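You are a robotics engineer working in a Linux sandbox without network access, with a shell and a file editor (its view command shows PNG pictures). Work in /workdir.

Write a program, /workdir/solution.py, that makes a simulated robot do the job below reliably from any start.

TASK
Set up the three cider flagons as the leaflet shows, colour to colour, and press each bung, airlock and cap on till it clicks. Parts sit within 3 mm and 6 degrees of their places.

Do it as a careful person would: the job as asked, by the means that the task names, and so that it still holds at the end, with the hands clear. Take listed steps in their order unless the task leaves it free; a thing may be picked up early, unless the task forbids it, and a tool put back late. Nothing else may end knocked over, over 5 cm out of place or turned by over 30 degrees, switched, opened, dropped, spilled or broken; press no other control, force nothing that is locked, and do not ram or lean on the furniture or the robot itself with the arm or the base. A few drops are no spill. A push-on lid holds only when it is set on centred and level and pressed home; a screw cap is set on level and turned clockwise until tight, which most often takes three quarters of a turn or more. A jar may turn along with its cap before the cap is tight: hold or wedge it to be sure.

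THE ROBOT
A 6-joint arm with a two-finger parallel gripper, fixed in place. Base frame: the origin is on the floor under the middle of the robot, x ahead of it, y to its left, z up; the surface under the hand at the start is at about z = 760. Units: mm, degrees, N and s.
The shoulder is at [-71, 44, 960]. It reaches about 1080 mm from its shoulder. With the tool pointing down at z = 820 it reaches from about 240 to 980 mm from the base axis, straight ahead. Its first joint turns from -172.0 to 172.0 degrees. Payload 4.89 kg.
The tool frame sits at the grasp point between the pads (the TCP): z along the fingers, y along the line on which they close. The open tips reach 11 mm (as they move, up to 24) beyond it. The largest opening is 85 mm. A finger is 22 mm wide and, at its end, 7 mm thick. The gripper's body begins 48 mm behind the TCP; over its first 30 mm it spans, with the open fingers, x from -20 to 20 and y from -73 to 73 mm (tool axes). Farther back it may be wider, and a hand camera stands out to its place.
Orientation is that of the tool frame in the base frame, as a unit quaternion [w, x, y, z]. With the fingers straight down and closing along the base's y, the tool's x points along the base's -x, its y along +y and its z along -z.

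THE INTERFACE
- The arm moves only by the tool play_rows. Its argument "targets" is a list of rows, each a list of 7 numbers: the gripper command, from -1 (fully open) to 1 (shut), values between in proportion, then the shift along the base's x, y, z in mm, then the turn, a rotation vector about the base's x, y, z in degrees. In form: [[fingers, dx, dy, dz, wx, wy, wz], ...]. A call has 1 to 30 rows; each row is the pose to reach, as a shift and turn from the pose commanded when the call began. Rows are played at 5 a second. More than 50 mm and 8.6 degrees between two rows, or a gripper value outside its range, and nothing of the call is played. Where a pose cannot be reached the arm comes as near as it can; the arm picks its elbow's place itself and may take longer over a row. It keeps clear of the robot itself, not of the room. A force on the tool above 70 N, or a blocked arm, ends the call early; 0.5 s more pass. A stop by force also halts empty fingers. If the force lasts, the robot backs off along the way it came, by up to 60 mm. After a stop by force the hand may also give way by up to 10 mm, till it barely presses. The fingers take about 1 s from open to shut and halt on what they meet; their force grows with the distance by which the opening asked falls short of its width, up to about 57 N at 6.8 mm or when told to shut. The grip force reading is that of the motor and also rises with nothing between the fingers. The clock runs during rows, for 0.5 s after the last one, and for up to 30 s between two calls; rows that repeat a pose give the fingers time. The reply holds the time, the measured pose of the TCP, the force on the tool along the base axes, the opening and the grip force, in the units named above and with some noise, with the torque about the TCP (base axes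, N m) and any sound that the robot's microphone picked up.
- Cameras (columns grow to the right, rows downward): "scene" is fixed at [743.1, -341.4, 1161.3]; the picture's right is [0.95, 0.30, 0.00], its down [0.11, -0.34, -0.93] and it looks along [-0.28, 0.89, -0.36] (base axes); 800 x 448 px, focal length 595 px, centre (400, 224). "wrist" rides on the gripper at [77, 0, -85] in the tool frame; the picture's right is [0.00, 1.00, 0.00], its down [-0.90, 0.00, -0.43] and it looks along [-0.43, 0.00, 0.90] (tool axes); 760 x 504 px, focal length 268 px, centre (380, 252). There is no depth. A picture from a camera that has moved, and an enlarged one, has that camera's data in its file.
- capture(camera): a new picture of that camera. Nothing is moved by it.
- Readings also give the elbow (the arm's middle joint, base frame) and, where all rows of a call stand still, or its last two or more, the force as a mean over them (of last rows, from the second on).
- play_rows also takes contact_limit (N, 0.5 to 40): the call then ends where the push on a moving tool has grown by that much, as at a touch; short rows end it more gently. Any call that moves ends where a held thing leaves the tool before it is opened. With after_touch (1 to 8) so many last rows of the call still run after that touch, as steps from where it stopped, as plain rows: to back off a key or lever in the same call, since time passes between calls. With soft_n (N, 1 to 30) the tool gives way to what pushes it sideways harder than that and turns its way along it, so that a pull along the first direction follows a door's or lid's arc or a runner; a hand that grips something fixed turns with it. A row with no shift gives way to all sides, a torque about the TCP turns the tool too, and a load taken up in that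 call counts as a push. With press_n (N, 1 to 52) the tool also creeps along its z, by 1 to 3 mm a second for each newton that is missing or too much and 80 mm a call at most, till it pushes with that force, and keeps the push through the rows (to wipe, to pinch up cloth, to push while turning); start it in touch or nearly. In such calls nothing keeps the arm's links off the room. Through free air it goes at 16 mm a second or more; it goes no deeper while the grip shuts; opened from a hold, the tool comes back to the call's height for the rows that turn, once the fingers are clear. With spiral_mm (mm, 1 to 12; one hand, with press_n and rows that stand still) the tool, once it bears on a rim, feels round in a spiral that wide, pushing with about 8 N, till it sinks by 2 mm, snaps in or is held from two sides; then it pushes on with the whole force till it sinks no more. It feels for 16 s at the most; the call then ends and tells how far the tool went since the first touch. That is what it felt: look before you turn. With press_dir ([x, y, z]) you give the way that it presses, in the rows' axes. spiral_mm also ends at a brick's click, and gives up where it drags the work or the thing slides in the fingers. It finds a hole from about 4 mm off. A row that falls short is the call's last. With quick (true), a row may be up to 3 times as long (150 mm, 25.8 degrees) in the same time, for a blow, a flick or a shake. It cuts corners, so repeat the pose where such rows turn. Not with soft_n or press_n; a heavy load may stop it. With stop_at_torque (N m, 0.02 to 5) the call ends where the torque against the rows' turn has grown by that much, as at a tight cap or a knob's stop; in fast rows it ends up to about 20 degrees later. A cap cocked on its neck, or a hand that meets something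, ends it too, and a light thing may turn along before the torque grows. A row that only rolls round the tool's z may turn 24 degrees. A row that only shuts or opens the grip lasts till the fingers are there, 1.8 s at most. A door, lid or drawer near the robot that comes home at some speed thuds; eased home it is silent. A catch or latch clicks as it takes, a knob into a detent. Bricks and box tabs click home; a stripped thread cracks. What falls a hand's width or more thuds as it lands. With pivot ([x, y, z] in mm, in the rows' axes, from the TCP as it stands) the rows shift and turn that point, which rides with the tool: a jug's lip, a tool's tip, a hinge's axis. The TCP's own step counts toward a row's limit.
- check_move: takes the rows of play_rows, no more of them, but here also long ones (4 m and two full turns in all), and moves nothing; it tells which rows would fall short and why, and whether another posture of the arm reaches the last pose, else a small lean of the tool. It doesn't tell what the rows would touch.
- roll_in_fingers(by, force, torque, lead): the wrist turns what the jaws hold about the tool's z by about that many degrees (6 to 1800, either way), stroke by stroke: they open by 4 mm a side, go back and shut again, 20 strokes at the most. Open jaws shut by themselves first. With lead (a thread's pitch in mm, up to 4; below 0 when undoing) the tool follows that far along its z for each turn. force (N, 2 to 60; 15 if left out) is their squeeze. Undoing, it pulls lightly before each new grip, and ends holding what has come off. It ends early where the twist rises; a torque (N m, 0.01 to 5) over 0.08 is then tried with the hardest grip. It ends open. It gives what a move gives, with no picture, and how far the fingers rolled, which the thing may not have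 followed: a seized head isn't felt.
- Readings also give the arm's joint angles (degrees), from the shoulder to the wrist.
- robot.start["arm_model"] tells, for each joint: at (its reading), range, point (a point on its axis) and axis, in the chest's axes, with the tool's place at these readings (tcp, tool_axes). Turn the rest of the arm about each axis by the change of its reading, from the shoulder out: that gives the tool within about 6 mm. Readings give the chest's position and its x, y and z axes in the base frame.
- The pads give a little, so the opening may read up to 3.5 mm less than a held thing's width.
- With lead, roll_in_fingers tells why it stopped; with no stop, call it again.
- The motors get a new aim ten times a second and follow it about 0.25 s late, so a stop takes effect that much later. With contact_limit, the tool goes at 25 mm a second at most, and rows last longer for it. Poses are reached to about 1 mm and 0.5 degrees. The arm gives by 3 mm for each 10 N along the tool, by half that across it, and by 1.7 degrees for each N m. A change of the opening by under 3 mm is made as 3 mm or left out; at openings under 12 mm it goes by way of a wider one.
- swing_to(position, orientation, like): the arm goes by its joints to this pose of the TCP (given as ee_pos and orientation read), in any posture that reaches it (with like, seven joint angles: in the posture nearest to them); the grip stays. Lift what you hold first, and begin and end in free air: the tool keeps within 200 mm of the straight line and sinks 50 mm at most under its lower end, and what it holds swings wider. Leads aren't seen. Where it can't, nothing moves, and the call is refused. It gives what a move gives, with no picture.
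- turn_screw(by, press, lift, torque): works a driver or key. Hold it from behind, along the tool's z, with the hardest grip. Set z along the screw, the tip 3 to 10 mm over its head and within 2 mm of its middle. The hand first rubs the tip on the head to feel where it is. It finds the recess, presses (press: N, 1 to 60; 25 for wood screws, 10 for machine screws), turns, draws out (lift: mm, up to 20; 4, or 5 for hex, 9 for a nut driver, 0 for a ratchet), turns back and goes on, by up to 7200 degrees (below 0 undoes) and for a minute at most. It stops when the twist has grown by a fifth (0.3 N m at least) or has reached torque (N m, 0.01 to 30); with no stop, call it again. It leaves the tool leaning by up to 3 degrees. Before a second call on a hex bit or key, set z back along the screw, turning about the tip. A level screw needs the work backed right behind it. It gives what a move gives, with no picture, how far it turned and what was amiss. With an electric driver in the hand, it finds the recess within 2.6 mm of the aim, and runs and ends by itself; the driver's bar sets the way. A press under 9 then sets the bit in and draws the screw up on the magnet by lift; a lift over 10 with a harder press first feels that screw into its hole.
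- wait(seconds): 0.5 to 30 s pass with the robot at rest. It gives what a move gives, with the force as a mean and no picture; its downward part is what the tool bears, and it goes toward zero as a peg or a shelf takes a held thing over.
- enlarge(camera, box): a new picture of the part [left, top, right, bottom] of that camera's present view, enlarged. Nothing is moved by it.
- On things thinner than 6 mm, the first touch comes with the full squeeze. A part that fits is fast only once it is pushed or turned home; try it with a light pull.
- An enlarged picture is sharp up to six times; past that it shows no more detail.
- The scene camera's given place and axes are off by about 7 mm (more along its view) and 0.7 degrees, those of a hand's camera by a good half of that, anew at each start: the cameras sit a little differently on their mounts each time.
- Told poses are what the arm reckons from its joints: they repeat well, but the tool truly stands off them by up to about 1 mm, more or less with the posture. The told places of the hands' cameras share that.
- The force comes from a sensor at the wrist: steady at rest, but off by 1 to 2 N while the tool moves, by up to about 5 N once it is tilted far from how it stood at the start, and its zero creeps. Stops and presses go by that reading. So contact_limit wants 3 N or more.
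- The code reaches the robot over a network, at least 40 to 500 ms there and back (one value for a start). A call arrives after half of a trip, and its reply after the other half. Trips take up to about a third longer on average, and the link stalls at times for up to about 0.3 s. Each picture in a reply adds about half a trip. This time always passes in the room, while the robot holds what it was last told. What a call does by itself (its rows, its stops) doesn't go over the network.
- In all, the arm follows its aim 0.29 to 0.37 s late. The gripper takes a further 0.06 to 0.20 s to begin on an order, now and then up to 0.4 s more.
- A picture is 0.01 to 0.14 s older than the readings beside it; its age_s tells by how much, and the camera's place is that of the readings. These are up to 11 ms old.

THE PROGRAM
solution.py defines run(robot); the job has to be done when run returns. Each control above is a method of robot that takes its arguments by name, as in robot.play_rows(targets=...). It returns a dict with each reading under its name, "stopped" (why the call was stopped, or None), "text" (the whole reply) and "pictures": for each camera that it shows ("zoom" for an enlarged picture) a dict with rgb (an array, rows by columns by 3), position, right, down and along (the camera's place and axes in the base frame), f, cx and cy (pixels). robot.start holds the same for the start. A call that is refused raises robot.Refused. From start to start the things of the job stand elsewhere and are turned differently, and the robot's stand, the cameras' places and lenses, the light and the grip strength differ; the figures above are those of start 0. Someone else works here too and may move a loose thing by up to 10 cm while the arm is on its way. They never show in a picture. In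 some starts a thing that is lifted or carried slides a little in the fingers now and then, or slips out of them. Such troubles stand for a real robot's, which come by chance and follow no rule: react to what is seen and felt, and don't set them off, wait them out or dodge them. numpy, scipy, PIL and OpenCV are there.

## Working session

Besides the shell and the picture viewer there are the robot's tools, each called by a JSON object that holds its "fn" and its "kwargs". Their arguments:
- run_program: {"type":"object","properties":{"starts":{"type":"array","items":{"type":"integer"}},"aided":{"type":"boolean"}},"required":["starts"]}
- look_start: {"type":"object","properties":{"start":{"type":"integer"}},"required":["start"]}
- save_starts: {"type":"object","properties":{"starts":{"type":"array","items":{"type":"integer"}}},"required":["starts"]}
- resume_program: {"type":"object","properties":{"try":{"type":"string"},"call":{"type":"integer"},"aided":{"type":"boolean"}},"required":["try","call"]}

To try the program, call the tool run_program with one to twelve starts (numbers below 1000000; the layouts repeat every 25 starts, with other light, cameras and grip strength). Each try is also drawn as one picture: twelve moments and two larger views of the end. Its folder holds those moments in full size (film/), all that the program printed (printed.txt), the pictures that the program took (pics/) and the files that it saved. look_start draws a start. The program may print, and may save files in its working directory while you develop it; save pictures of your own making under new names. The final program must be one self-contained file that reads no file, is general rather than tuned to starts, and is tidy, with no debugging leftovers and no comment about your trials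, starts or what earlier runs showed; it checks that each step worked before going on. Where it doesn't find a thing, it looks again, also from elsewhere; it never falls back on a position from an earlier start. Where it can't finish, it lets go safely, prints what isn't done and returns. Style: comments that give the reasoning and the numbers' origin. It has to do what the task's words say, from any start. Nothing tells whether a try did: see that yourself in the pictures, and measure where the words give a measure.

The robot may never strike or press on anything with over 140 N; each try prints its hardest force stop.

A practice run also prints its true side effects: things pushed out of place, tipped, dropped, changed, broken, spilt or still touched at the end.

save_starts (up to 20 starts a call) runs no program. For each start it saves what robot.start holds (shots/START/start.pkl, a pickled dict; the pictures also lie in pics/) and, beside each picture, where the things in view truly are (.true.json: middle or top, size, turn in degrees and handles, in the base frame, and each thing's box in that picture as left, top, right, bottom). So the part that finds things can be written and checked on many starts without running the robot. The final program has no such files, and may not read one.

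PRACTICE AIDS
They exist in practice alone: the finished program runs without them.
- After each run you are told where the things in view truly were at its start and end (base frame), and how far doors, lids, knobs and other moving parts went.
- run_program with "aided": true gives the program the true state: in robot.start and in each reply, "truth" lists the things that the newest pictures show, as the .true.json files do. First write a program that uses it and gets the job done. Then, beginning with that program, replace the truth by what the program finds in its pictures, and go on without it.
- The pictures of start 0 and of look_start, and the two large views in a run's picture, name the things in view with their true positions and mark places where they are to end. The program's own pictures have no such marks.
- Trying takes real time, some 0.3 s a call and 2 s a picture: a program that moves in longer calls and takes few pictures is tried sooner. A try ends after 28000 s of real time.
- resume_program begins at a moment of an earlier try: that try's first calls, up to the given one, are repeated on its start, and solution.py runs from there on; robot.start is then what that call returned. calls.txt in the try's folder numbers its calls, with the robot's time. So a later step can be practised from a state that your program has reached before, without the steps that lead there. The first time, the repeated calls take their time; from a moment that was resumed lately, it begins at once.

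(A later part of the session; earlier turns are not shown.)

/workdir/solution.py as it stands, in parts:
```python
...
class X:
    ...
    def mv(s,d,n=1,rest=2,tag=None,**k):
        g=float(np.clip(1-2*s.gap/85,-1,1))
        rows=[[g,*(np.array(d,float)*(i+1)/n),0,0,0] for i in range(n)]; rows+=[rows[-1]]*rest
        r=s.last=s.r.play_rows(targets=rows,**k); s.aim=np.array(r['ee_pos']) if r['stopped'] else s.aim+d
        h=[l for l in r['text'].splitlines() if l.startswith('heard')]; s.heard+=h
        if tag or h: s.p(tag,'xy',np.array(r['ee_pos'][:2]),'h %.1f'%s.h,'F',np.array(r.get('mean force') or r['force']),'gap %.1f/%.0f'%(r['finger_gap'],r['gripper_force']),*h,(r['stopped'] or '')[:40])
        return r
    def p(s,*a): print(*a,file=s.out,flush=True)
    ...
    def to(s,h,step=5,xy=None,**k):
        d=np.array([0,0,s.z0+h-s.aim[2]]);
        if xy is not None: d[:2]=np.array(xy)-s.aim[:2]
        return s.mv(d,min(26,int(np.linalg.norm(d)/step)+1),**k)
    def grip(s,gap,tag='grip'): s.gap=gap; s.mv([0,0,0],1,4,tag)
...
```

```bash
cd /workdir && cat dev.py | head -80; cat runs/023_start3/x.txt | tail -40
```

```text
import glob,time,pickle,sys
for f in sorted(glob.glob('/workdir/src/[a-h]_*.py')): exec(compile(open(f).read(),f,'exec'))
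from tools import mont,sv,load
np.set_printoptions(precision=2,suppress=True,linewidth=220)
def mkview(p,cam):
    return View(p,cam,Thing('hand',None,(p['tcp'],p['R']),hand_shape(round(min(p['gap'],85)))) if p['cam']!='scene' else None)
def survey(i):
    log,truth=sv(i); cam=Camera(); ps=[p for p in log if p['cam']=='wrist']
    cam.learn_mat([p['rgb'] for p in ps]); return [mkview(p,cam) for p in ps],truth,log
def draw(view,things,zoom=1,others=None):
    im=cv2.resize(view.rgb,None,fx=zoom,fy=zoom,interpolation=cv2.INTER_CUBIC)
    for t in things:
        for paint,P,uv,n,s in outline(view,t,[o for o in (others or things) if o is not t]):
            for u in uv: cv2.circle(im,(int(u[0]*zoom*16-8),int(u[1]*zoom*16-8)),16,(255,255,255) if paint!='white' else (255,0,255),-1,cv2.LINE_AA,4)
    return im
def paints(view):
    o=np.zeros(view.rgb.shape,np.float32)
    for k,c in dict(mat=(0,70,0),wood=(110,70,30),white=(170,170,170),red=(255,0,0),yellow=(255,255,0),blue=(0,80,255)).items():
        m=view.map(k)[...,None]; o=o*(1-m)+m*c
    return np.uint8(o*(.4+.6*view.map('clear')[...,None])+40*(1-view.map('clear')[...,None]))
DEBUG=[0]
def tmatch(thing,truth):
    nm={'flagon':'stoneware flagon','cap':'dust cap','stand':'airlock stand'}.get(thing.kind,thing.kind)
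    ts=[t for t in truth if t['name']==nm]
    if not ts: return None,np.full(3,np.nan)
    t=min(ts,key=lambda t:np.linalg.norm(t['centre']-thing.middle)); return t,thing.middle-t['centre']
def found(i):
    vs,truth,log=survey(i); m,ts=pickle.load(open('/workdir/found.pkl','rb'))[i]; vs[0].camera.mount[:]=m
    return vs,truth,[Thing(*t) for t in ts]
def crop(view,thing,things,half=45,zoom=4,paint=False):
    uv=view.project(thing.middle)[0]; u,v=np.int32(uv)
    im=draw(view,[thing],zoom,things) if not paint else cv2.resize(paints(view),None,fx=zoom,fy=zoom,interpolation=cv2.INTER_CUBIC)
    return cv2.warpAffine(im,np.float32([[1,0,(half-u)*zoom],[0,1,(half-v)*zoom]]),(2*half*zoom,2*half*zoom))
from PIL import Image
def undump(d):
    if d is None: return None
    k,c,pose,n,fr=d; t=Thing(k,c,pose,stack_shape({5:2,8:3,9:4}[n]) if k=='flagon' and n>3 else None); t.freedom=fr; return t
class Rec:
    def __init__(s,run,e):
        s.e=e; s.call=e['call']; cam=Camera(); cam.mount=e['mount'].copy(); cam.mat=e['mat']
        rgb=np.array(Image.open(sorted([f for f in glob.glob(f'/workdir/runs/{run}/pics/*.png') if '/000_' not in f],key=lambda f:int(f.split('/')[-1].split('_')[0]))[e['n']-len(logs_[run])]).convert('RGB'))
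        s.view=View(dict(rgb=rgb,position=e['told'][0],right=e['told'][1][:,0],down=e['told'][1][:,1],along=e['told'][1][:,2],f=e['f'],cx=e['centre'][0],cy=e['centre'][1]),cam,Thing('hand',None,e['hand'],hand_shape(round(min(e['gap'],85)))))
        s.things=[undump(d) for d in e['things']]; s.about=undump(e['about']); s.held=undump(e['held']); s.truth=e['truth']
        s.others=[t for t in s.things if not(s.about and t.kind==s.about.kind and t.colour==s.about.colour)]
logs_={}
def rec(run,call):
    if run not in logs_: logs_[run]=[dict(e,n=n) for n,e in enumerate(load(run))]
    return Rec(run,[e for e in logs_[run] if e['call']>=call][0])
def show(run,calls,cols=3,size=.6,path='v/a.png'):
    ims=[]
    for c in calls:
        r=rec(run,c); im=draw(r.view,[r.about] if r.about else r.things,1,r.others if r.about else None)
        cv2.putText(im,str(r.call),(5,25),0,.8,(255,255,255),2); ims.append(im)
    mont(ims,path,cols,size)
tw [577.  638.9] h 20.5 F [-0.6  0.  -0.1] 0.01 [] None ({'ston': ([576.0, 638.0, 813.0], -47.0, 0), 'bung': ([577.0, 638.0, 901.0], -176.0, 0)}, -129.0)
OFF (0, 0)
down xy [576.7 638.1] h 0.1 F [0.  0.3 0.3] gap 29.3/50 stopped in row 13: the force on the tool
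OFF (1, 0)
down xy [577.4 638.6] h 10.5 F [-1.4  0.1 -0.5] gap 29.3/49 stopped in row 8: the force on the tool 
tw [577.5 638.9] h 10.0 F [-2.4 -1.5  3.1] 0.02 [] None ({'ston': ([577.0, 638.0, 814.0], -46.0, 0), 'bung': ([578.0, 639.0, 891.0], -177.0, 2)}, -131.0)
down xy [577.5 638.8] h 0.5 F [-0.8  0.5  1.5] gap 29.3/48 stopped in row 7: the force on the tool 
OFF (0, 1.2)
down xy [577.1 639.4] h 9.9 F [ 0.  -0.3 -0.2] gap 29.3/48 stopped in row 8: the force on the tool 
tw [576.9 639.5] h 7.0 F [-1.2 -0.8 -0.3] 0.05 [] None ({'ston': ([577.0, 638.0, 813.0], -46.0, 0), 'bung': ([577.0, 639.0, 888.0], -177.0, 1)}, -131.0)
down xy [576.8 639.3] h 0.4 F [-1.2  0.  -0.5] gap 29.3/48 stopped in row 7: the force on the tool 
OFF (-1.2, 0)
down xy [576.4 639.4] h 0.4 F [-0.8  0.2  0. ] gap 29.3/48 stopped in row 13: the force on the tool
OFF (0, -1.5)
down xy [577.2 637.5] h 0.4 F [-0.5  0.6  0.7] gap 29.3/48 stopped in row 13: the force on the tool
OFF (1.5, 1)
down xy [578.1 639.2] h 10.8 F [-0.5  0.4 -0.3] gap 28.8/48 stopped in row 7: the force on the tool 
tw [578.  639.5] h 10.4 F [-3.  -0.3  3.2] 0.02 [] None ({'ston': ([577.0, 638.0, 814.0], -47.0, 0), 'bung': ([578.0, 639.0, 891.0], -177.0, 1)}, -130.0)
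down xy [577.7 639.2] h 10.0 F [-1.9 -0.1  0.6] gap 28.8/48 stopped in row 3: the force on the tool 
tw [578.4 639.6] h 7.0 F [-2.8 -0.7  0.4] 0.03 [] None ({'ston': ([577.0, 638.0, 814.0], -46.0, 0), 'bung': ([578.0, 639.0, 888.0], -178.0, 1)}, -132.0)
down xy [577.8 639.2] h 0.7 F [-1.7 -0.9 -0.3] gap 28.8/48 stopped in row 7: the force on the tool 
OFF (0, 0)
down xy [577.4 638.7] h 9.8 F [-0.5  0.3 -0.6] gap 28.8/47 stopped in row 8: the force on the tool 
tw [577.3 638.8] h 6.9 F [ 0.   0.1 -0.4] 0.01 [] None ({'ston': ([577.0, 638.0, 813.0], -46.0, 0), 'bung': ([578.0, 638.0, 888.0], -178.0, 1)}, -132.0)
down xy [577.3 638.8] h 0.6 F [-0.2  0.7  0.7] gap 28.8/48 stopped in row 7: the force on the tool 
tw [577.  638.9] h 0.6 F [-0.6  0.7 -1.2] 0.02 [] None ({'ston': ([577.0, 638.0, 813.0], -46.0, 0), 'bung': ([577.0, 638.0, 881.0], 162.0, 1)}, -152.0)
tw [577.  638.9] h 0.6 F [-0.1  0.  -0.2] 0.03 [] None ({'ston': ([577.0, 638.0, 813.0], -46.0, 0), 'bung': ([577.0, 638.0, 881.0], 160.0, 1)}, -154.0)
tw [577.  638.9] h 0.6 F [-0.8  0.4 -0.2] 0.03 [] None ({'ston': ([577.0, 638.0, 813.0], -46.0, 0), 'bung': ([577.0, 638.0, 881.0], 158.0, 1)}, -156.0)
tw [577. 639.] h 0.6 F [-0.1  0.5  0.4] 0.04 [] None ({'ston': ([577.0, 638.0, 813.0], -46.0, 0), 'bung': ([577.0, 639.0, 881.0], 156.0, 1)}, -158.0)
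tw [577. 639.] h 0.6 F [ 0.1 -0.4 -0.3] 0.03 [] None ({'ston': ([577.0, 638.0, 813.0], -46.0, 0), 'bung': ([577.0, 639.0, 881.0], 154.0, 1)}, -160.0)
tw [576.9 639. ] h 0.6 F [-0.7  0.2 -0.2] 0.02 ['heard: snap'] None ({'ston': ([577.0, 638.0, 813.0], -46.0, 0), 'bung': ([577.0, 639.0, 881.0], 152.0, 1)}, -162.0)
tw [576.7 639.3] h 0.8 F [-3.6 -0.1  2.3] 0.12 [] None ({'ston': ([577.0, 639.0, 814.0], -38.0, 0), 'bung': ([577.0, 639.0, 881.0], 142.0, 1)}, -180.0)
grip xy [577.9 639.2] h -0.3 F [-0.9  0.3 -0.2] gap 44.9/0 
({'ston': ([576.0, 638.0, 813.0], -38.0, 0), 'bung': ([576.0, 639.0, 881.0], 142.0, 0)}, -180.0)
```

```bash
cd /workdir && for i in 020 021 022; do echo == $i; cut -c1-200 runs/${i}_start3/x.txt | head -60; done; cat solution.py | tail -45
```

```text
== 020
0 {'ston': ([577.0, 638.0, 813.0], -48.0, 0), 'bung': ([577.0, 638.0, 881.0], -172.0, 0)} rel -124.0 []
1 {'ston': ([577.0, 638.0, 813.0], -48.0, 0), 'bung': ([577.0, 638.0, 881.0], 176.0, 0)} rel -136.0 []
2 {'ston': ([577.0, 638.0, 813.0], -48.0, 0), 'bung': ([577.0, 638.0, 881.0], 158.0, 0)} rel -154.0 []
3 {'ston': ([577.0, 638.0, 813.0], -45.0, 0), 'bung': ([577.0, 638.0, 888.0], 144.0, 0)} rel -171.0 []
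4 {'ston': ([577.0, 638.0, 813.0], -44.0, 0), 'bung': ([577.0, 638.0, 890.0], 133.0, 43)} rel 177.0 []
5 {'ston': ([577.0, 637.0, 813.0], -46.0, 0), 'bung': ([577.0, 637.0, 890.0], 120.0, 40)} rel 166.0 []
6 {'ston': ([576.0, 636.0, 813.0], -47.0, 0), 'bung': ([576.0, 636.0, 890.0], 110.0, 38)} rel 157.0 []
7 {'ston': ([576.0, 636.0, 813.0], -47.0, 0), 'bung': ([576.0, 635.0, 890.0], 96.0, 38)} rel 143.0 []
8 {'ston': ([576.0, 636.0, 813.0], -48.0, 0), 'bung': ([576.0, 635.0, 889.0], 84.0, 35)} rel 132.0 []
9 {'ston': ([576.0, 636.0, 813.0], -48.0, 0), 'bung': ([575.0, 637.0, 891.0], 65.0, 54)} rel 113.0 []
10 {'ston': ([575.0, 637.0, 813.0], -49.0, 0), 'bung': ([575.0, 637.0, 891.0], 53.0, 55)} rel 102.0 []
11 {'ston': ([575.0, 637.0, 813.0], -50.0, 0), 'bung': ([575.0, 637.0, 891.0], 36.0, 52)} rel 86.0 []
12 {'ston': ([575.0, 638.0, 813.0], -50.0, 0), 'bung': ([576.0, 639.0, 892.0], 7.0, 74)} rel 57.0 []
13 {'ston': ([575.0, 638.0, 813.0], -50.0, 0), 'bung': ([576.0, 639.0, 892.0], -8.0, 73)} rel 42.0 []
14 {'ston': ([575.0, 638.0, 813.0], -50.0, 0), 'bung': ([576.0, 639.0, 891.0], -18.0, 62)} rel 32.0 []
15 {'ston': ([575.0, 638.0, 813.0], -50.0, 0), 'bung': ([575.0, 639.0, 891.0], -29.0, 55)} rel 21.0 []
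16 {'ston': ([575.0, 638.0, 813.0], -50.0, 0), 'bung': ([575.0, 638.0, 891.0], -43.0, 55)} rel 7.0 []
17 {'ston': ([575.0, 638.0, 813.0], -51.0, 0), 'bung': ([576.0, 639.0, 891.0], -61.0, 60)} rel -10.0 []
18 {'ston': ([576.0, 638.0, 813.0], -51.0, 0), 'bung': ([576.0, 639.0, 891.0], -74.0, 57)} rel -23.0 []
== 021
0 {'ston': ([577.0, 638.0, 813.0], -48.0, 0), 'bung': ([577.0, 638.0, 881.0], -167.0, 0)} rel -119.0 [-0.07, 0.04, 0.02] []
1 {'ston': ([577.0, 638.0, 813.0], -48.0, 0), 'bung': ([577.0, 638.0, 881.0], -178.0, 0)} rel -130.0 [-0.05, -0.08, 0.02] []
2 {'ston': ([577.0, 638.0, 813.0], -48.0, 0), 'bung': ([577.0, 638.0, 881.0], 173.0, 0)} rel -139.0 [-0.05, -0.05, 0.03] []
3 {'ston': ([577.0, 638.0, 813.0], -48.0, 0), 'bung': ([577.0, 638.0, 881.0], 162.0, 0)} rel -150.0 [-0.13, 0.05, 0.03] []
4 {'ston': ([577.0, 638.0, 813.0], -48.0, 0), 'bung': ([577.0, 638.0, 881.0], 153.0, 0)} rel -159.0 [-0.04, -0.01, 0.03] []
5 {'ston': ([577.0, 638.0, 813.0], -47.0, 0), 'bung': ([577.0, 638.0, 881.0], 140.0, 0)} rel -173.0 [-0.14, -0.1, 0.03] ['turn heard: snap']
6 {'ston': ([577.0, 638.0, 813.0], -47.0, 0), 'bung': ([577.0, 638.0, 881.0], 133.0, 0)} rel -180.0 [-0.16, 0.03, 0.09] []
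7 {'ston': ([576.0, 638.0, 813.0], -54.0, 0), 'bung': ([576.0, 638.0, 881.0], 126.0, 0)} rel -180.0 [-0.09, 0.07, 0.12] []
8 {'ston': ([576.0, 638.0, 813.0], -57.0, 0), 'bung': ([576.0, 638.0, 881.0], 116.0, 0)} rel 173.0 [-0.1, -0.01, 0.08] []
9 {'ston': ([577.0, 638.0, 813.0], -67.0, 0), 'bung': ([577.0, 638.0, 881.0], 105.0, 0)} rel 172.0 [-0.1, -0.07, 0.09] []
10 {'ston': ([576.0, 638.0, 813.0], -78.0, 0), 'bung': ([576.0, 638.0, 881.0], 95.0, 0)} rel 173.0 [-0.04, 0.06, 0.06] []
11 {'ston': ([576.0, 638.0, 813.0], -88.0, 0), 'bung': ([576.0, 638.0, 881.0], 84.0, 0)} rel 172.0 [-0.07, -0.19, 0.08] []
12 {'ston': ([577.0, 638.0, 813.0], -99.0, 0), 'bung': ([577.0, 638.0, 881.0], 73.0, 0)} rel 172.0 [-0.01, 0.1, 0.05] []
13 {'ston': ([577.0, 638.0, 813.0], -106.0, 0), 'bung': ([577.0, 638.0, 881.0], 66.0, 0)} rel 172.0 [-0.05, -0.06, 0.11] []
14 {'ston': ([576.0, 638.0, 813.0], -116.0, 0), 'bung': ([576.0, 638.0, 881.0], 56.0, 0)} rel 172.0 [-0.02, -0.1, 0.08] []
15 {'ston': ([576.0, 638.0, 813.0], -127.0, 0), 'bung': ([576.0, 638.0, 881.0], 46.0, 0)} rel 173.0 [-0.15, 0.01, 0.07] []
16 {'ston': ([576.0, 638.0, 813.0], -137.0, 0), 'bung': ([576.0, 638.0, 881.0], 35.0, 0)} rel 172.0 [0.01, -0.01, 0.1] []
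17 {'ston': ([576.0, 638.0, 813.0], -148.0, 0), 'bung': ([576.0, 638.0, 881.0], 25.0, 0)} rel 173.0 [-0.19, -0.07, 0.08] []
18 {'ston': ([576.0, 638.0, 813.0], -158.0, 0), 'bung': ([576.0, 638.0, 881.0], 14.0, 0)} rel 172.0 [0.01, 0.01, 0.12] []
19 {'ston': ([576.0, 638.0, 813.0], -168.0, 0), 'bung': ([576.0, 638.0, 881.0], 4.0, 0)} rel 172.0 [-0.09, -0.11, 0.07] []
20 {'ston': ([576.0, 638.0, 813.0], -179.0, 0), 'bung': ([576.0, 638.0, 881.0], -6.0, 0)} rel 173.0 [0.08, -0.09, 0.12] []
21 {'ston': ([576.0, 639.0, 813.0], 171.0, 0), 'bung': ([576.0, 639.0, 881.0], -17.0, 0)} rel 172.0 [-0.06, -0.02, 0.06] []
22 {'ston': ([576.0, 639.0, 813.0], 164.0, 0), 'bung': ([576.0, 639.0, 881.0], -24.0, 0)} rel 172.0 [-0.12, 0.05, 0.09] []
23 {'ston': ([576.0, 638.0, 813.0], 156.0, 0), 'bung': ([576.0, 638.0, 881.0], -32.0, 0)} rel 172.0 [-0.12, 0.1, 0.15] []
24 {'ston': ([575.0, 638.0, 813.0], 150.0, 0), 'bung': ([575.0, 638.0, 881.0], -38.0, 0)} rel 172.0 [-0.09, 0.02, 0.16] []
25 {'ston': ([576.0, 639.0, 813.0], 144.0, 0), 'bung': ([576.0, 639.0, 881.0], -46.0, 0)} rel 170.0 [-0.04, -0.01, 0.1] []
26 {'ston': ([576.0, 639.0, 813.0], 137.0, 0), 'bung': ([576.0, 639.0, 881.0], -53.0, 0)} rel 170.0 [-0.12, 0.13, 0.19] []
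== 022
grip xy [576.2 638.7] h -0.1 F [-0.5  0.4 -0.2] gap 30.7/12 
wiggle 0.7 [] {'ston': ([577.0, 638.0, 813.0], -48.0, 0), 'bung': ([577.0, 638.0, 882.0], -157.0, 0)}
wiggle 1.4 ['heard: snap'] {'ston': ([577.0, 637.0, 814.0], -51.0, 0), 'bung': ([577.0, 637.0, 882.0], -147.0, 1)}
wiggle 2.2 [] {'ston': ([576.0, 637.0, 814.0], -51.0, 0), 'bung': ([577.0, 637.0, 882.0], -147.0, 1)}
0 {'ston': ([577.0, 638.0, 814.0], -48.0, 0), 'bung': ([577.0, 638.0, 882.0], -142.0, 0)} rel -94.0 -0.04 []
1 {'ston': ([576.0, 638.0, 813.0], -44.0, 0), 'bung': ([576.0, 638.0, 881.0], -137.0, 0)} rel -93.0 -0.05 []
2 {'ston': ([576.0, 638.0, 813.0], -44.0, 0), 'bung': ([576.0, 638.0, 881.0], -132.0, 0)} rel -88.0 -0.08 []
3 {'ston': ([576.0, 638.0, 813.0], -44.0, 0), 'bung': ([576.0, 638.0, 881.0], -127.0, 0)} rel -83.0 -0.1 []
4 {'ston': ([576.0, 638.0, 813.0], -40.0, 0), 'bung': ([576.0, 638.0, 881.0], -122.0, 0)} rel -82.0 -0.05 []
5 {'ston': ([576.0, 638.0, 813.0], -35.0, 0), 'bung': ([576.0, 638.0, 881.0], -117.0, 0)} rel -82.0 -0.06 []
6 {'ston': ([576.0, 638.0, 813.0], -30.0, 0), 'bung': ([576.0, 638.0, 881.0], -112.0, 0)} rel -82.0 -0.06 []
7 {'ston': ([576.0, 638.0, 813.0], -25.0, 0), 'bung': ([576.0, 638.0, 881.0], -107.0, 0)} rel -82.0 -0.09 []
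8 {'ston': ([576.0, 638.0, 813.0], -20.0, 0), 'bung': ([576.0, 638.0, 881.0], -102.0, 0)} rel -82.0 -0.09 []
9 {'ston': ([576.0, 638.0, 813.0], -15.0, 0), 'bung': ([576.0, 638.0, 881.0], -97.0, 0)} rel -82.0 -0.05 []
10 {'ston': ([576.0, 638.0, 813.0], -10.0, 0), 'bung': ([576.0, 638.0, 881.0], -92.0, 0)} rel -82.0 -0.05 []
11 {'ston': ([576.0, 638.0, 813.0], -5.0, 0), 'bung': ([576.0, 638.0, 881.0], -87.0, 0)} rel -82.0 -0.08 []
12 {'ston': ([576.0, 638.0, 813.0], 0.0, 0), 'bung': ([576.0, 638.0, 881.0], -82.0, 0)} rel -82.0 -0.07 []
13 {'ston': ([576.0, 638.0, 813.0], 5.0, 0), 'bung': ([576.0, 638.0, 881.0], -77.0, 0)} rel -82.0 -0.07 []
14 {'ston': ([576.0, 638.0, 813.0], 10.0, 0), 'bung': ([576.0, 638.0, 881.0], -72.0, 0)} rel -82.0 -0.06 []
15 {'ston': ([576.0, 637.0, 813.0], 15.0, 0), 'bung': ([576.0, 637.0, 881.0], -67.0, 0)} rel -82.0 -0.09 []
16 {'ston': ([576.0, 637.0, 813.0], 20.0, 0), 'bung': ([576.0, 637.0, 881.0], -62.0, 0)} rel -82.0 -0.09 []
17 {'ston': ([576.0, 637.0, 813.0], 25.0, 0), 'bung': ([576.0, 637.0, 881.0], -57.0, 0)} rel -82.0 -0.08 []
18 {'ston': ([577.0, 637.0, 813.0], 30.0, 0), 'bung': ([577.0, 637.0, 881.0], -52.0, 0)} rel -82.0 -0.01 []
19 {'ston': ([576.0, 637.0, 813.0], 35.0, 0), 'bung': ([576.0, 637.0, 881.0], -47.0, 0)} rel -82.0 -0.07 []
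20 {'ston': ([576.0, 637.0, 813.0], 40.0, 0), 'bung': ([576.0, 637.0, 881.0], -42.0, 0)} rel -82.0 -0.09 []
21 {'ston': ([577.0, 638.0, 813.0], 45.0, 0), 'bung': ([577.0, 638.0, 881.0], -37.0, 0)} rel -82.0 -0.03 []
22 {'ston': ([577.0, 638.0, 813.0], 50.0, 0), 'bung': ([577.0, 638.0, 881.0], -32.0, 0)} rel -82.0 -0.07 []
23 {'ston': ([577.0, 638.0, 813.0], 55.0, 0), 'bung': ([577.0, 638.0, 881.0], -27.0, 0)} rel -82.0 -0.06 []
24 {'ston': ([576.0, 638.0, 814.0], 60.0, 0), 'bung': ([576.0, 638.0, 881.0], -22.0, 0)} rel -82.0 -0.03 []
25 {'ston': ([577.0, 637.0, 813.0], 65.0, 0), 'bung': ([577.0, 637.0, 881.0], -17.0, 0)} rel -82.0 -0.08 []
26 {'ston': ([577.0, 637.0, 813.0], 70.0, 0), 'bung': ([577.0, 637.0, 881.0], -12.0, 0)} rel -82.0 -0.09 []
27 {'ston': ([577.0, 637.0, 813.0], 75.0, 0), 'bung': ([577.0, 637.0, 881.0], -7.0, 0)} rel -82.0 -0.04 []
28 {'ston': ([577.0, 637.0, 813.0], 80.0, 0), 'bung': ([577.0, 637.0, 881.0], -2.0, 0)} rel -82.0 -0.06 []
29 {'ston': ([577.0, 637.0, 814.0], 83.0, 0), 'bung': ([577.0, 637.0, 881.0], 3.0, 0)} rel -80.0 -0.17 []
30 {'ston': ([577.0, 637.0, 813.0], 86.0, 0), 'bung': ([577.0, 637.0, 881.0], 6.0, 0)} rel -80.0 -0.11 []
31 {'ston': ([577.0, 637.0, 814.0], 90.0, 0), 'bung': ([577.0, 637.0, 881.0], 10.0, 0)} rel -80.0 -0.1 []
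32 {'ston': ([577.0, 637.0, 814.0], 95.0, 0), 'bung': ([578.0, 637.0, 881.0], 15.0, 0)} rel -80.0 -0.14 []
33 {'ston': ([577.0, 637.0, 814.0], 99.0, 0), 'bung': ([577.0, 637.0, 881.0], 19.0, 0)} rel -80.0 -0.1 []
34 {'ston': ([578.0, 637.0, 814.0], 102.0, 0), 'bung': ([578.0, 637.0, 882.0], 22.0, 0)} rel -80.0 -0.1 []
35 {'ston': ([577.0, 637.0, 814.0], 106.0, 0), 'bung': ([578.0, 637.0, 881.0], 27.0, 0)} rel -79.0 -0.13 []
grip xy [576.6 638.4] h 0.3 F [-0.8  0.1  0.2] gap 40.3/0 
{'ston': ([577.0, 637.0, 813.0], 106.0, 0), 'bung': ([577.0, 637.0, 881.0], 27.0, 0)}
        r=s.last=s.r.play_rows(targets=rows,**k); s.aim=np.array(r['ee_pos']) if r['stopped'] else s.aim+d
        h=[l for l in r['text'].splitlines() if l.startswith('heard')]; s.heard+=h
        if tag or h: s.p(tag,'xy',np.array(r['ee_pos'][:2]),'h %.1f'%s.h,'F',np.array(r.get('mean force') or r['force']),'gap %.1f/%.0f'%(r['finger_gap'],r['gripper_force']),*h,(r['stopped'] or '')[:40])
        return r
    def p(s,*a): print(*a,file=s.out,flush=True)
    @property
    def h(s): return s.last['ee_pos'][2]-s.z0
    @property
    def F(s): return (s.last.get('mean force') or s.last['force'])[2]
    def to(s,h,step=5,xy=None,**k):
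        d=np.array([0,0,s.z0+h-s.aim[2]]);
        if xy is not None: d[:2]=np.array(xy)-s.aim[:2]
        return s.mv(d,min(26,int(np.linalg.norm(d)/step)+1),**k)
    def grip(s,gap,tag='grip'): s.gap=gap; s.mv([0,0,0],1,4,tag)
    def truth(s):
        t=s.r.capture(camera='wrist').get('truth',[])
        s.p('    ',[(x['name'][:5],x['centre'],x['tilt']) for x in t if x['name'] in('bung','stoneware flagon','airlock','dust cap') and np.hypot(x['centre'][0]-s.xy[0],x['centre'][1]-s.xy[1])<15])
    def press(s,htop,limit=50):
        s.heard=[]; s.to(htop+25); s.grip(0,None); s.to(htop+14,xy=s.xy); s.to(htop-6,2,contact_limit=4.,tag='touch')
        while s.F<limit and not s.heard: s.mv([0,0,-3],2,1,'press')
        s.to(htop+25); s.truth()
def run(robot):
    x=X(robot,19,905.9,(576.6,638.9)); g=1-2*19/85
    def yaws():
        t=robot.capture(camera='wrist').get('truth',[])
        y={q['name'][:4]:(q['centre'],q['yaw'],q['tilt']) for q in t if q['name'] in('bung','stoneware flagon') and np.hypot(q['centre'][0]-x.xy[0],q['centre'][1]-x.xy[1])<15}
        return y,(y['bung'][1]-y['ston'][1]+180)%360-180 if len(y)==2 else None
    def tw(angles,dz=0,tag='tw',**k):
        x.last=robot.play_rows(targets=[[g,0,0,dz,0,0,a] for a in angles],**k); x.aim[2]+=dz
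        h=[l for l in x.last['text'].splitlines() if l.startswith('heard')]; x.heard+=h
        if tag: x.p(tag,np.array(x.last['ee_pos'][:2]),'h %.1f F'%x.h,np.array(x.last['force']),x.last['wrist_torque'][2],h,x.last['stopped'],yaws())
    tw([-10,-20,-22,-22])
    for off in ((0,0),(1,0),(0,1.2),(-1.2,0),(0,-1.5),(1.5,1),(0,0)):
        x.to(19,xy=np.add((577.1,638.7),off)); x.p('OFF',off)
        for k in range(4):
            x.to(-4,step=2,contact_limit=5.,tag='down')
            if x.h<2.5: break
            tw([0,-6,0,6,0,0],-3)
            if x.h<2.5: break
    x.to(0.3); x.heard=[]
    tw([-7,-14,-20,-20])
    for i in range(22):
        tw([-2,-2])
        if x.heard: break
    tw([-5,-10,-10]); x.grip(45); x.p(yaws())
```

```bash
cd /workdir && cat >> old/xh.py <<'E'
    def yaws(s):
        t=s.r.capture(camera='wrist').get('truth',[])
        y={q['name'][:4]:q for q in t if q['name'] in('bung','stoneware flagon') and np.hypot(q['centre'][0]-s.xy[0],q['centre'][1]-s.xy[1])<15}
        if len(y)<2: return 'unseen'
        return 'flagon %.0f bung %.0f z %.0f/%.0f rel %.0f'%(y['ston']['yaw'],y['bung']['yaw'],y['ston']['centre'][2],y['bung']['centre'][2],(y['bung']['yaw']-y['ston']['yaw']+45)%90-45)
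    def tw(s,angles,dz=0,tag='tw',**k):
        g=float(np.clip(1-2*s.gap/85,-1,1))
        s.last=s.r.play_rows(targets=[[g,0,0,dz,0,0,a] for a in angles],**k); s.aim[2]+=dz
        h=[l for l in s.last['text'].splitlines() if l.startswith('heard')]; s.heard+=h
        if tag: s.p(tag,angles[-1],'t %.1f'%s.last['clock'],'h %.1f F'%s.h,np.array(s.last['force']),s.last['wrist_torque'][2],h,s.last['stopped'] or '',s.yaws())
E
(cat old/xh.py; cat <<'E'
def run(robot):
    x=X(robot,19,905.9,(576.6,638.9))
    x.tw([-10,-20,-22,-22])
    x.to(19,xy=(577.1,638.7))
    for k in range(4):
        x.to(-4,step=2,contact_limit=5.,tag='down')
        if x.h<2.5: break
        x.tw([0,-6,0,6,0,0],-3)
    x.to(0.3); x.heard=[]
    x.tw([-7,-14,-20,-20])
    for i in range(22):
        x.tw([-3],tag=None)
        if x.heard: break
    x.p('click after',i,x.last['clock'],x.last['text'])
    x.grip(45); x.p(x.yaws())
    for i in range(3): x.tw([0,0,0,0])
    x.grip(19); x.p(x.yaws())
    for dz in (0,-20):
        if dz: x.mv([0,0,-5],2,2,'press')
        for a in [-4]*5+[4]*7+[-4]*2: x.tw([a,a,a])
    x.to(0.3); x.grip(45); x.p(x.yaws())
    for i in range(2): x.tw([0,0,0,0])
E
) > solution.py
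```

```text
(no output)
```

{"fn": "resume_program", "kwargs": {"try": "015_start3", "call": 185, "aided": true}}

```text
start 3: the program ran to its end; ended at 509 s after 88 calls; force stops 0; side effects: none; picture: runs/024_start3/film.png
truly, at the start (base frame, mm): stoneware flagon middle [502.0, 720.0, 807.0], turned -4.0 degrees; stoneware flagon middle [594.0, 844.0, 807.0], turned -130.0 degrees; stoneware flagon middle [324.0, 557.0, 807.0], turned -1.0 degrees; bung middle [745.0, 295.0, 753.0], turned -57.0 degrees; airlock middle [592.0, 376.0, 756.0], turned -177.0 degrees; dust cap middle [689.0, 340.0, 746.0], turned -11.0 degrees; bung middle [400.0, 473.0, 753.0], turned -47.0 degrees; airlock middle [451.0, 489.0, 756.0], turned -151.0 degrees; dust cap middle [894.0, 309.0, 746.0], turned -173.0 degrees; bung middle [782.0, 552.0, 753.0], turned 7.0 degrees; airlock middle [613.0, 417.0, 756.0], turned -142.0 degrees; dust cap middle [680.0, 206.0, 746.0], turned -178.0 degrees; apple middle [105.0, 630.0, 792.0], turned 130.0 degrees; apple middle [169.0, 694.0, 791.0], turned -145.0 degrees; quince middle [258.0, 774.0, 801.0], turned 44.0 degrees
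truly, at the end (base frame, mm): stoneware flagon middle [577.0, 638.0, 813.0], turned -44.0 degrees; stoneware flagon middle [652.0, 561.0, 813.0], turned -44.0 degrees; stoneware flagon middle [728.0, 485.0, 813.0], turned -45.0 degrees; bung middle [577.0, 638.0, 881.0], turned 140.0 degrees; airlock middle [592.0, 376.0, 756.0], turned -177.0 degrees; dust cap middle [689.0, 340.0, 746.0], turned -11.0 degrees; bung middle [400.0, 473.0, 753.0], turned -47.0 degrees; airlock middle [451.0, 489.0, 756.0], turned -151.0 degrees; dust cap middle [894.0, 309.0, 746.0], turned -173.0 degrees; airlock middle [613.0, 417.0, 756.0], turned -142.0 degrees; dust cap middle [680.0, 206.0, 746.0], turned -178.0 degrees; cider flagons leaflet middle [923.0, 632.0, 873.0], turned -42.0 degrees; quince middle [258.0, 774.0, 801.0], turned 44.0 degrees; airlock stand middle [815.0, 413.0, 755.0], turned -45.0 degrees; tumbler middle [466.0, 1018.0, 808.0], turned -45.0 degrees; apple middle [169.0, 694.0, 791.0], turned -145.0 degrees
```

```bash
cd /workdir && cut -c1-170 runs/024_start3/x.txt
```

```text
tw -22 t 430.4 h 20.5 F [-0.6  0.  -0.1] 0.01 []  flagon -47 bung -170 z 813/901 rel -33
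down xy [576.8 638.3] h 0.2 F [-0.2  0.6  0.7] gap 30.5/50 stopped in row 13: the force on the tool
tw -20 t 438.1 h 0.2 F [-0.7  0.4 -0.3] 0.03 []  flagon -47 bung 170 z 813/881 rel 37
click after 6 445.3 clock: 445.3
ee_pos: [576.7, 638.5, 906.5]
orientation: [-0.001, 0.853, -0.523, -0.001]
force: [0.0, -0.3, 0.3]
wrist_torque: [-0.13, 0.03, 0.01]
finger_gap: 29.3
gripper_force: 50.5
joint angles: [41.6, 50.3, 0.0, 51.9, 102.2, 89.8, -75.5]
elbow: [300.1, 222.0, 1231.0]
joints allow a turn about the tool's z of: [250.0, -100.0]
chest position: [-0.2, 0.0, 960.0]
chest axes: [[1.0, 0.0, 0.0], [0.0, 1.0, 0.0001], [0.0, -0.0001, 1.0]]
heard: snap
grip xy [576.7 638.5] h 0.6 F [-0.1  0.5 -0.6] gap 45.1/0 
flagon -44 bung 144 z 813/881 rel 8
tw 0 t 449.4 h 0.6 F [-0.1  0.7 -0.8] 0.01 []  flagon -44 bung 144 z 813/881 rel 8
tw 0 t 451.2 h 0.6 F [-0.2  0.6 -0.8] 0.01 []  flagon -44 bung 144 z 813/881 rel 8
tw 0 t 452.9 h 0.6 F [-0.1  0.7 -0.7] 0.01 []  flagon -44 bung 144 z 813/881 rel 8
grip xy [576.7 638.5] h 0.7 F [-0.1  0.6 -0.6] gap 29.3/44 
flagon -44 bung 144 z 813/881 rel 8
tw -4 t 457.1 h 0.6 F [-1.1  0.   1.7] 0.1 []  flagon -44 bung 140 z 813/881 rel 4
tw -4 t 458.7 h 0.6 F [-0.3 -0.1 -0.4] 0.11 []  flagon -44 bung 136 z 813/881 rel 0
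tw -4 t 460.2 h 0.6 F [ 0.3  0.2 -0.9] 0.12 []  flagon -44 bung 132 z 813/881 rel -4
tw -4 t 461.8 h 0.6 F [-0.5  0.4 -0.5] 0.12 []  flagon -45 bung 128 z 813/881 rel -7
tw -4 t 463.4 h 0.6 F [-0.6 -0.4 -0.5] 0.11 []  flagon -49 bung 123 z 813/881 rel -8
tw 4 t 465.0 h 0.6 F [-0.3  0.7 -0.3] -0.03 []  flagon -49 bung 125 z 813/881 rel -6
tw 4 t 466.6 h 0.6 F [-0.4 -0.6 -0.6] -0.08 []  flagon -49 bung 129 z 813/881 rel -2
tw 4 t 468.1 h 0.6 F [ 0.   0.3 -0.3] -0.06 []  flagon -49 bung 133 z 813/881 rel 2
tw 4 t 469.7 h 0.6 F [ 0.2 -0.3 -0.7] -0.05 []  flagon -49 bung 137 z 813/881 rel 6
tw 4 t 471.3 h 0.6 F [-0.4  0.9 -0.6] -0.1 []  flagon -46 bung 141 z 813/881 rel 7
tw 4 t 472.9 h 0.6 F [-0.8 -0.3 -0.6] -0.09 []  flagon -42 bung 145 z 813/881 rel 7
tw 4 t 474.5 h 0.6 F [ 0.2 -0.6 -0.6] -0.09 []  flagon -39 bung 149 z 813/881 rel 8
tw -4 t 476.1 h 0.6 F [-0.4  0.7 -0.9] 0.09 []  flagon -39 bung 145 z 813/881 rel 4
tw -4 t 477.7 h 0.6 F [ 0.   0.2 -0.8] 0.12 []  flagon -39 bung 142 z 813/881 rel 1
press xy [576.8 637.9] h 0.6 F [-1.  -0.9  8.1] gap 28.8/43 
tw -4 t 480.9 h 0.4 F [-1.5 -0.6  7.8] 0.14 []  flagon -39 bung 138 z 813/881 rel -3
tw -4 t 482.5 h 0.4 F [-1.8 -0.5  8.7] 0.13 []  flagon -39 bung 134 z 813/881 rel -7
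tw -4 t 484.1 h 0.3 F [-1.3 -1.   8.1] 0.2 []  flagon -41 bung 130 z 813/881 rel -9
tw -4 t 485.6 h 0.3 F [-1.5 -0.8  7.4] 0.23 []  flagon -45 bung 125 z 813/881 rel -10
tw -4 t 487.2 h 0.3 F [-0.7 -0.3  8.7] 0.29 []  flagon -47 bung 122 z 813/881 rel -11
tw 4 t 488.8 h 0.3 F [-2.1 -1.3  8.9] -0.04 []  flagon -47 bung 125 z 813/881 rel -8
tw 4 t 490.3 h 0.2 F [-2.1 -1.   7.8] -0.08 []  flagon -47 bung 129 z 813/881 rel -4
tw 4 t 491.9 h 0.2 F [-0.4 -0.6  7.8] -0.08 []  flagon -47 bung 132 z 813/881 rel -1
tw 4 t 493.4 h 0.2 F [-1.1 -0.4  8.6] -0.09 []  flagon -46 bung 136 z 813/881 rel 2
tw 4 t 495.0 h 0.2 F [-2.6 -0.4  9.6] -0.02 []  flagon -46 bung 140 z 813/881 rel 6
tw 4 t 496.7 h 0.2 F [-0.1  0.6  6.4] -0.09 []  flagon -45 bung 144 z 813/881 rel 9
tw 4 t 498.2 h 0.1 F [ 0.2 -0.3  7.3] -0.15 []  flagon -44 bung 147 z 813/881 rel 11
tw -4 t 499.8 h 0.1 F [-2.1 -0.3  8.6] 0.07 []  flagon -44 bung 144 z 813/881 rel 8
tw -4 t 501.4 h 0.1 F [-1.6  0.5  8. ] 0.11 []  flagon -44 bung 140 z 813/881 rel 4
grip xy [576.8 638.4] h 0.1 F [-0.5  0.6 -0.7] gap 44.9/0 
flagon -44 bung 140 z 813/881 rel 4
tw 0 t 507.1 h 0.1 F [-0.5  0.7 -0.5] 0.01 []  flagon -44 bung 140 z 813/881 rel 4
tw 0 t 509.0 h 0.1 F [-0.6  0.7 -0.7] 0.01 []  flagon -44 bung 140 z 813/881 rel 4
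```

```bash
cd /workdir && for s in 0 3 6 16; do echo == $s; grep -n -A7 -E "inspect (red|yellow|blue) bung" runs/015_start$s/say.txt | grep -E "lowered|touched|heard|>>>|inspect .* bung" | cut -c1-150 | head -24; done
```

```text
== 0
41:196 t437 inspect red bung at [ 174.2 -200.2   13. ] err [0.6 0.3 0.1] tilt 0/0 m0.97 
45-214 t474   lowered to -1.2 xy [-0.8 -0.1] F [-0.6  0.4  2.4] stack [-108.7   -1.2] err [0.7 0.1 0.6] ti
46-224 t492   touched at -1.0 xy [-0.3 -0.1] F [0.  0.  2.4]
47-241 t518   touched at -0.8 xy [-0.3 -0. ] F [-0.4 -0.1  2.4]
50:255 t541 inspect yellow bung at [-139.5   99.    13. ] err [-0.1 -0.3  0.1] tilt 0/0 m0.97 
54-274 t588   lowered to 9.5 xy [ 0.2 -0.4] F [-0.4 -0.4  3.6] stack [-1.4  0.1] err [0.4 0.  0.6] ti
56-282 t599   lowered to 11.2 xy [0.3 0.2] F [-0.9 -0.3  4.1] stack [-1.  -0.1] err [-0.5 -0.3  0.6]
68:330 t679 inspect yellow bung at [-138.4   97.5   13. ] err [-0.4 -0.1  0.1] tilt 0/0 m0.95 
72-351 t727   lowered to 0.1 xy [0.3 0. ] F [-0.1 -0.2  2.9] stack [-0.4 -0.2] err [-0.2  0.2  0.6]
73-361 t744   touched at -0.7 xy [-0.  -0.2] F [-0.1 -0.4  2.3]
74-375 t767   touched at -0.8 xy [-0.1  0.2] F [-0.4  0.   2.6]
77:389 t792 inspect blue bung at [-62.9 115.6  13. ] err [ 0.7 -0.8  0.1] tilt 0/0 m0.97 
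81-407 t826   lowered to -0.4 xy [ 0.3 -0.5] F [-0.9 -0.3  2.6] stack [106.8  -0.3] err [0.5 0.2 0.6] ti
82-408 t828    ! ['heard: snap']  F [-0.4, -0.3, 2.7]
83-417 t845   touched at -0.8 xy [ 0.3 -0.3] F [-0.1 -0.4  2.9]
== 3
33:165 t381 inspect red bung at [ 253.6 -122.9   13. ] err [-0.4  0.7 -0.2] tilt 0/0 m0.96 
37-186 t431   lowered to 9.7 xy [0.  0.3] F [-0.6 -0.5  0.5] stack [-108.1    0.2] err [0.3 0.6 0.3] ti
39-194 t443   lowered to -0.1 xy [-0.1  0.5] F [-0.3  0.3  0.7] stack [-108.3    0.5] err [-0.6  1.   0.3]
40-204 t462   touched at -0.9 xy [0.1 0.5] F [-0.2  1.   0.5]
44:236 t514 inspect yellow bung at [-115.8 -242.    13. ] err [-0.6  0.  -0.2] tilt 0/0 m0.96 
48-255 t555   lowered to -1.2 xy [-0.2 -0. ] F [0.1 0.  0.4] stack [-1.  -0.5] err [-0.6  1.3  0.3]
49-265 t573   touched at -0.9 xy [ 0.2 -0.1] F [-0.6  0.6 -0.2]
50-283 t601   touched at -0.8 xy [-0.4  0.4] F [-0.9 -0.1  0.8]
53:298 t628 inspect blue bung at [97.7 85.5 13. ] err [ 0.1  1.2 -0.2] tilt 0/0 m0.93 
57-315 t672   lowered to 9.9 xy [ 0.3 -0.1] F [-0.5  0.6  1.2] stack [106.7  -0.4] err [-0.4  1.2  0.3]
59-322 t681   lowered to 11.6 xy [ 0.4 -0.2] F [-0.3  0.7  0.1] stack [106.9  -0.2] err [-0.2  1.2  0.3]
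== 6
94:409 t879 inspect red bung at [-27.8 111.2  13. ] err [-0.7  1.   0.6] tilt 0/0 m0.97 
98-428 t924   lowered to -0.8 xy [0.6 0.5] F [-0.5  0.7  1.6] stack [-106.5   -0.8] err [-0.6  0.6  1.1]
99-438 t942   touched at -1.2 xy [-0.1 -0.1] F [-0.4  0.6  1.8]
100-455 t970   touched at -1.3 xy [ 0.  -0.2] F [0.1 1.4 1.7]
103:470 t997 inspect yellow bung at [ 137.5 -234.    13. ] err [-0.3  1.1  0.6] tilt 0/0 m0.96 
107-491 t1051   lowered to -1.0 xy [ 0.2 -0.1] F [-0.2  1.1  1.4] stack [ 0.3 -1.5] err [-0.7  0.5  1. ]
108-498 t1065   touched at -1.0 xy [0.3 0.2] F [-0.2  0.5  0.9]
109-515 t1093   touched at -1.1 xy [-0.   0.6] F [-0.2  0.9  1.9]
112:529 t1118 inspect blue bung at [ -78.3 -182.1   13. ] err [-1.   0.5  0.6] tilt 0/0 m0.94 
116-547 t1157   lowered to -0.6 xy [-0.1 -0.5] F [0.5 0.4 1.3] stack [109.5  -0.2] err [-0.6  0.1  1.1]
117-557 t1176   touched at -1.0 xy [-0.2  0.3] F [0.7 0.1 1.6]
118-574 t1204   touched at -1.2 xy [0.  0.5] F [0.1 0.6 1.5]
== 16
50:230 t552 inspect red bung at [-149.4   92.5   13. ] err [0.6 0.1 0.4] tilt 0/0 m0.95 
54-250 t606   lowered to -0.3 xy [ 0.4 -0.1] F [-0.7 -0.1  4.2] stack [-108.8   -0.2] err [-0.   0.7  0.9]
55-260 t628   touched at -0.3 xy [ 0.1 -0.1] F [ 1.3 -0.4  1.9]
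56-274 t653   touched at -0.2 xy [ 0.  -0.1] F [ 0.7 -0.3  1.6]
59:288 t682 inspect yellow bung at [ 152.7 -120.8   13. ] err [0.3 0.  0.4] tilt 0/0 m0.96 
63-308 t730   lowered to 7.0 xy [0.5 0.5] F [ 1.5  0.3 -1.1] stack [ 0.2 -1.1] err [0.9 0.5 0.8] ti
64-317 t747   touched at 8.2 xy [-0.4 -0.2] F [ 0.8 -1.   1.6]
65-326 t761    ! ['heard: snap']  F [-2.9, -6.4, 29.3]
68:342 t800 inspect blue bung at [ 49.5 101.4  13. ] err [-0.2 -0.1  0.4] tilt 0/0 m0.95 
72-361 t849   lowered to -1.3 xy [-0.7 -0.5] F [ 2.7 -0.4  0.6] stack [107.8   0.7] err [-0.6  0.5  0.9]
73-371 t870   touched at -0.3 xy [0.1 0.1] F [1.1 0.1 1.1]
74-385 t894   touched at -0.1 xy [0.1 0.1] F [ 1.5 -0.4  1.3]
```

```bash
cd /workdir && grep -v label runs/015_start3/say.txt | sed -n '22,60p' | cut -c1-170; grep -h heard runs/015_start*/say.txt | cut -c1-100 | awk '{$1="";$2="";print}' | sed 's/F \[.*,//' | sort | uniq -c | sort -rn | head -40
```

```text
246 t537   held gap 22.3/20N m0.72 moved [-1.  -0.   0.2] [ 0.  -0.1  0. ] err [-1.2 -0.1 -0.7] tilt 0/0
249 t545   held gap 22.3/20N m0.76 moved [-0.2 -0.1  0.3] [0.  0.1 0. ] err [-1.   0.9 -1.7] tilt 0/0
255 t555   lowered to -1.2 xy [-0.2 -0. ] F [0.1 0.  0.4] stack [-1.  -0.5] err [-0.6  1.3  0.3]
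265 t573   touched at -0.9 xy [ 0.2 -0.1] F [-0.6  0.6 -0.2]
283 t601   touched at -0.8 xy [-0.4  0.4] F [-0.9 -0.1  0.8]
291 t615   pressed ('yellow', 'bung') SILENT
298 t628 inspect blue bung at [97.7 85.5 13. ] err [ 0.1  1.2 -0.2] tilt 0/0 m0.93 
298 t628   take cost 6.3 lean 0/0 open 49/49
307 t648   held gap 23.5/23N m0.66 moved [-0.5 -0.1  0.5] [ 0.  -0.1  0. ] err [-0.   0.3 -0.5] tilt 0/0
312 t666   held gap 23.5/24N m0.70 moved [-0.4 -0.1  0.4] [ 0.  -0.1  0. ] err [-1.3  1.1 -0.9] tilt 0/0
315 t672   lowered to 9.9 xy [ 0.3 -0.1] F [-0.5  0.6  1.2] stack [106.7  -0.4] err [-0.4  1.2  0.3]
317 t674   held gap 30.5/50N m0.88 moved [ 0.5  0.1 -1.6] [ 0.  -0.7 -0. ] err [0.3 1.1 0. ] tilt 1/2
322 t681   lowered to 11.6 xy [ 0.4 -0.2] F [-0.3  0.7  0.1] stack [106.9  -0.2] err [-0.2  1.2  0.3]
324 t683   held gap 30.5/49N m0.90 moved [ 0.2  0.  -0.3] [ 0.  -0.2 -0. ] err [0.4 0.8 0.3] tilt 0/2
330 t692   lowered to 11.9 xy [-0.4  0.4] F [0.4 0.8 0.9] stack [106.8  -0.1] err [-0.1  1.3  0.3]
332 t694   held gap 30.5/50N m0.86 moved [-0.  -0.  -0.2] [ 0.  -0.2 -0. ] err [0.  0.5 0.4] tilt 0/2
338 t703   lowered to 11.9 xy [ 0.5 -0.6] F [1.4 0.7 0.4] stack [107.    0.7] err [-0.4  0.8  0.3]
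340 t705   held gap 30.5/49N m0.91 moved [ 0.7 -0.  -0.1] [0.  1.4 0. ] err [0.3 0.6 0.9] tilt 1/2
346 t713   lowered to 11.6 xy [-0.3 -0.2] F [-0.7  0.8 -0.6] stack [107.3   0.9] err [-0.1  0.7  0.3]
348 t716   held gap 29.5/50N m0.89 moved [-0.2  0.  -0.7] [-0.   0.5 -0. ] err [ 0.3  0.5 -0.5] tilt 0/1
354 t724   lowered to 12.2 xy [-0.6  0.2] F [-2.8 -0.2  2.3] stack [107.5   0.7] err [-0.   1.3  0.3]
355 t726 >>> Trying again: the blue bung does not find its way in
360 t744   held gap 29.3/50N m0.90 moved [ 1.1 -0.1 -0.3] [ 0.   1.4 -0. ] err [-0.2  0.7  0.2] tilt 2/5
365 t752   lowered to 1.4 xy [0.  0.2] F [-0.2  0.7  0.9] stack [107.5   0.7] err [-1.   2.3  0.3]
367 t756 >>> Trying again: the camera can't be brought to look there
367 t756 >>> Trying again: the camera can't be brought to look there
367 t756 >>> Trying again: the camera can't be brought to look there
367 t756 >>> Trying again: the camera can't be brought to look there
367 t756 >>> Trying again: the camera can't be brought to look there
367 t756 >>> Trying again: the camera can't be brought to look there
367 t756 >>> Trying again: the camera can't be brought to look there
367 t756 >>> Trying again: the camera can't be brought to look there
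367 t756 >>> Trying again: the camera can't be brought to look there
367 t756 >>> Trying again: the camera can't be brought to look there
367 t756 >>> Trying again: the camera can't be brought to look there
367 t756 >>> Trying again: the camera can't be brought to look there
367 t756 >>> Trying again: the camera can't be brought to look there
367 t756 >>> Trying again: the camera can't be brought to look there
367 t756 >>> Trying again: the camera can't be brought to look there
      2   ! ['heard: snap']  27.3]
      1   ! ['heard: snap']  34.7]
      1   ! ['heard: snap']  33.6]
      1   ! ['heard: snap']  30.1]
      1   ! ['heard: snap']  29.3]
      1   ! ['heard: snap']  29.2]
      1   ! ['heard: snap']  28.0]
      1   ! ['heard: snap']  24.3]
      1   ! ['heard: snap']  23.4]
      1   ! ['heard: snap']  21.7]
      1   ! ['heard: snap']  21.6]
      1   ! ['heard: snap']  20.3]
      1   ! ['heard: snap']  2.7]
      1   ! ['heard: snap']  18.7]
      1   ! ['heard: snap']  17.8]
      1   ! ['heard: snap']  17.7]
      1   ! ['heard: snap']  14.6]
      1   ! ['heard: snap']  14.3]
      1   ! ['heard: snap']  13.8]
      1   ! ['heard: pop'] stopped in row 17: the force on the tool changed by as much as was ask
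```

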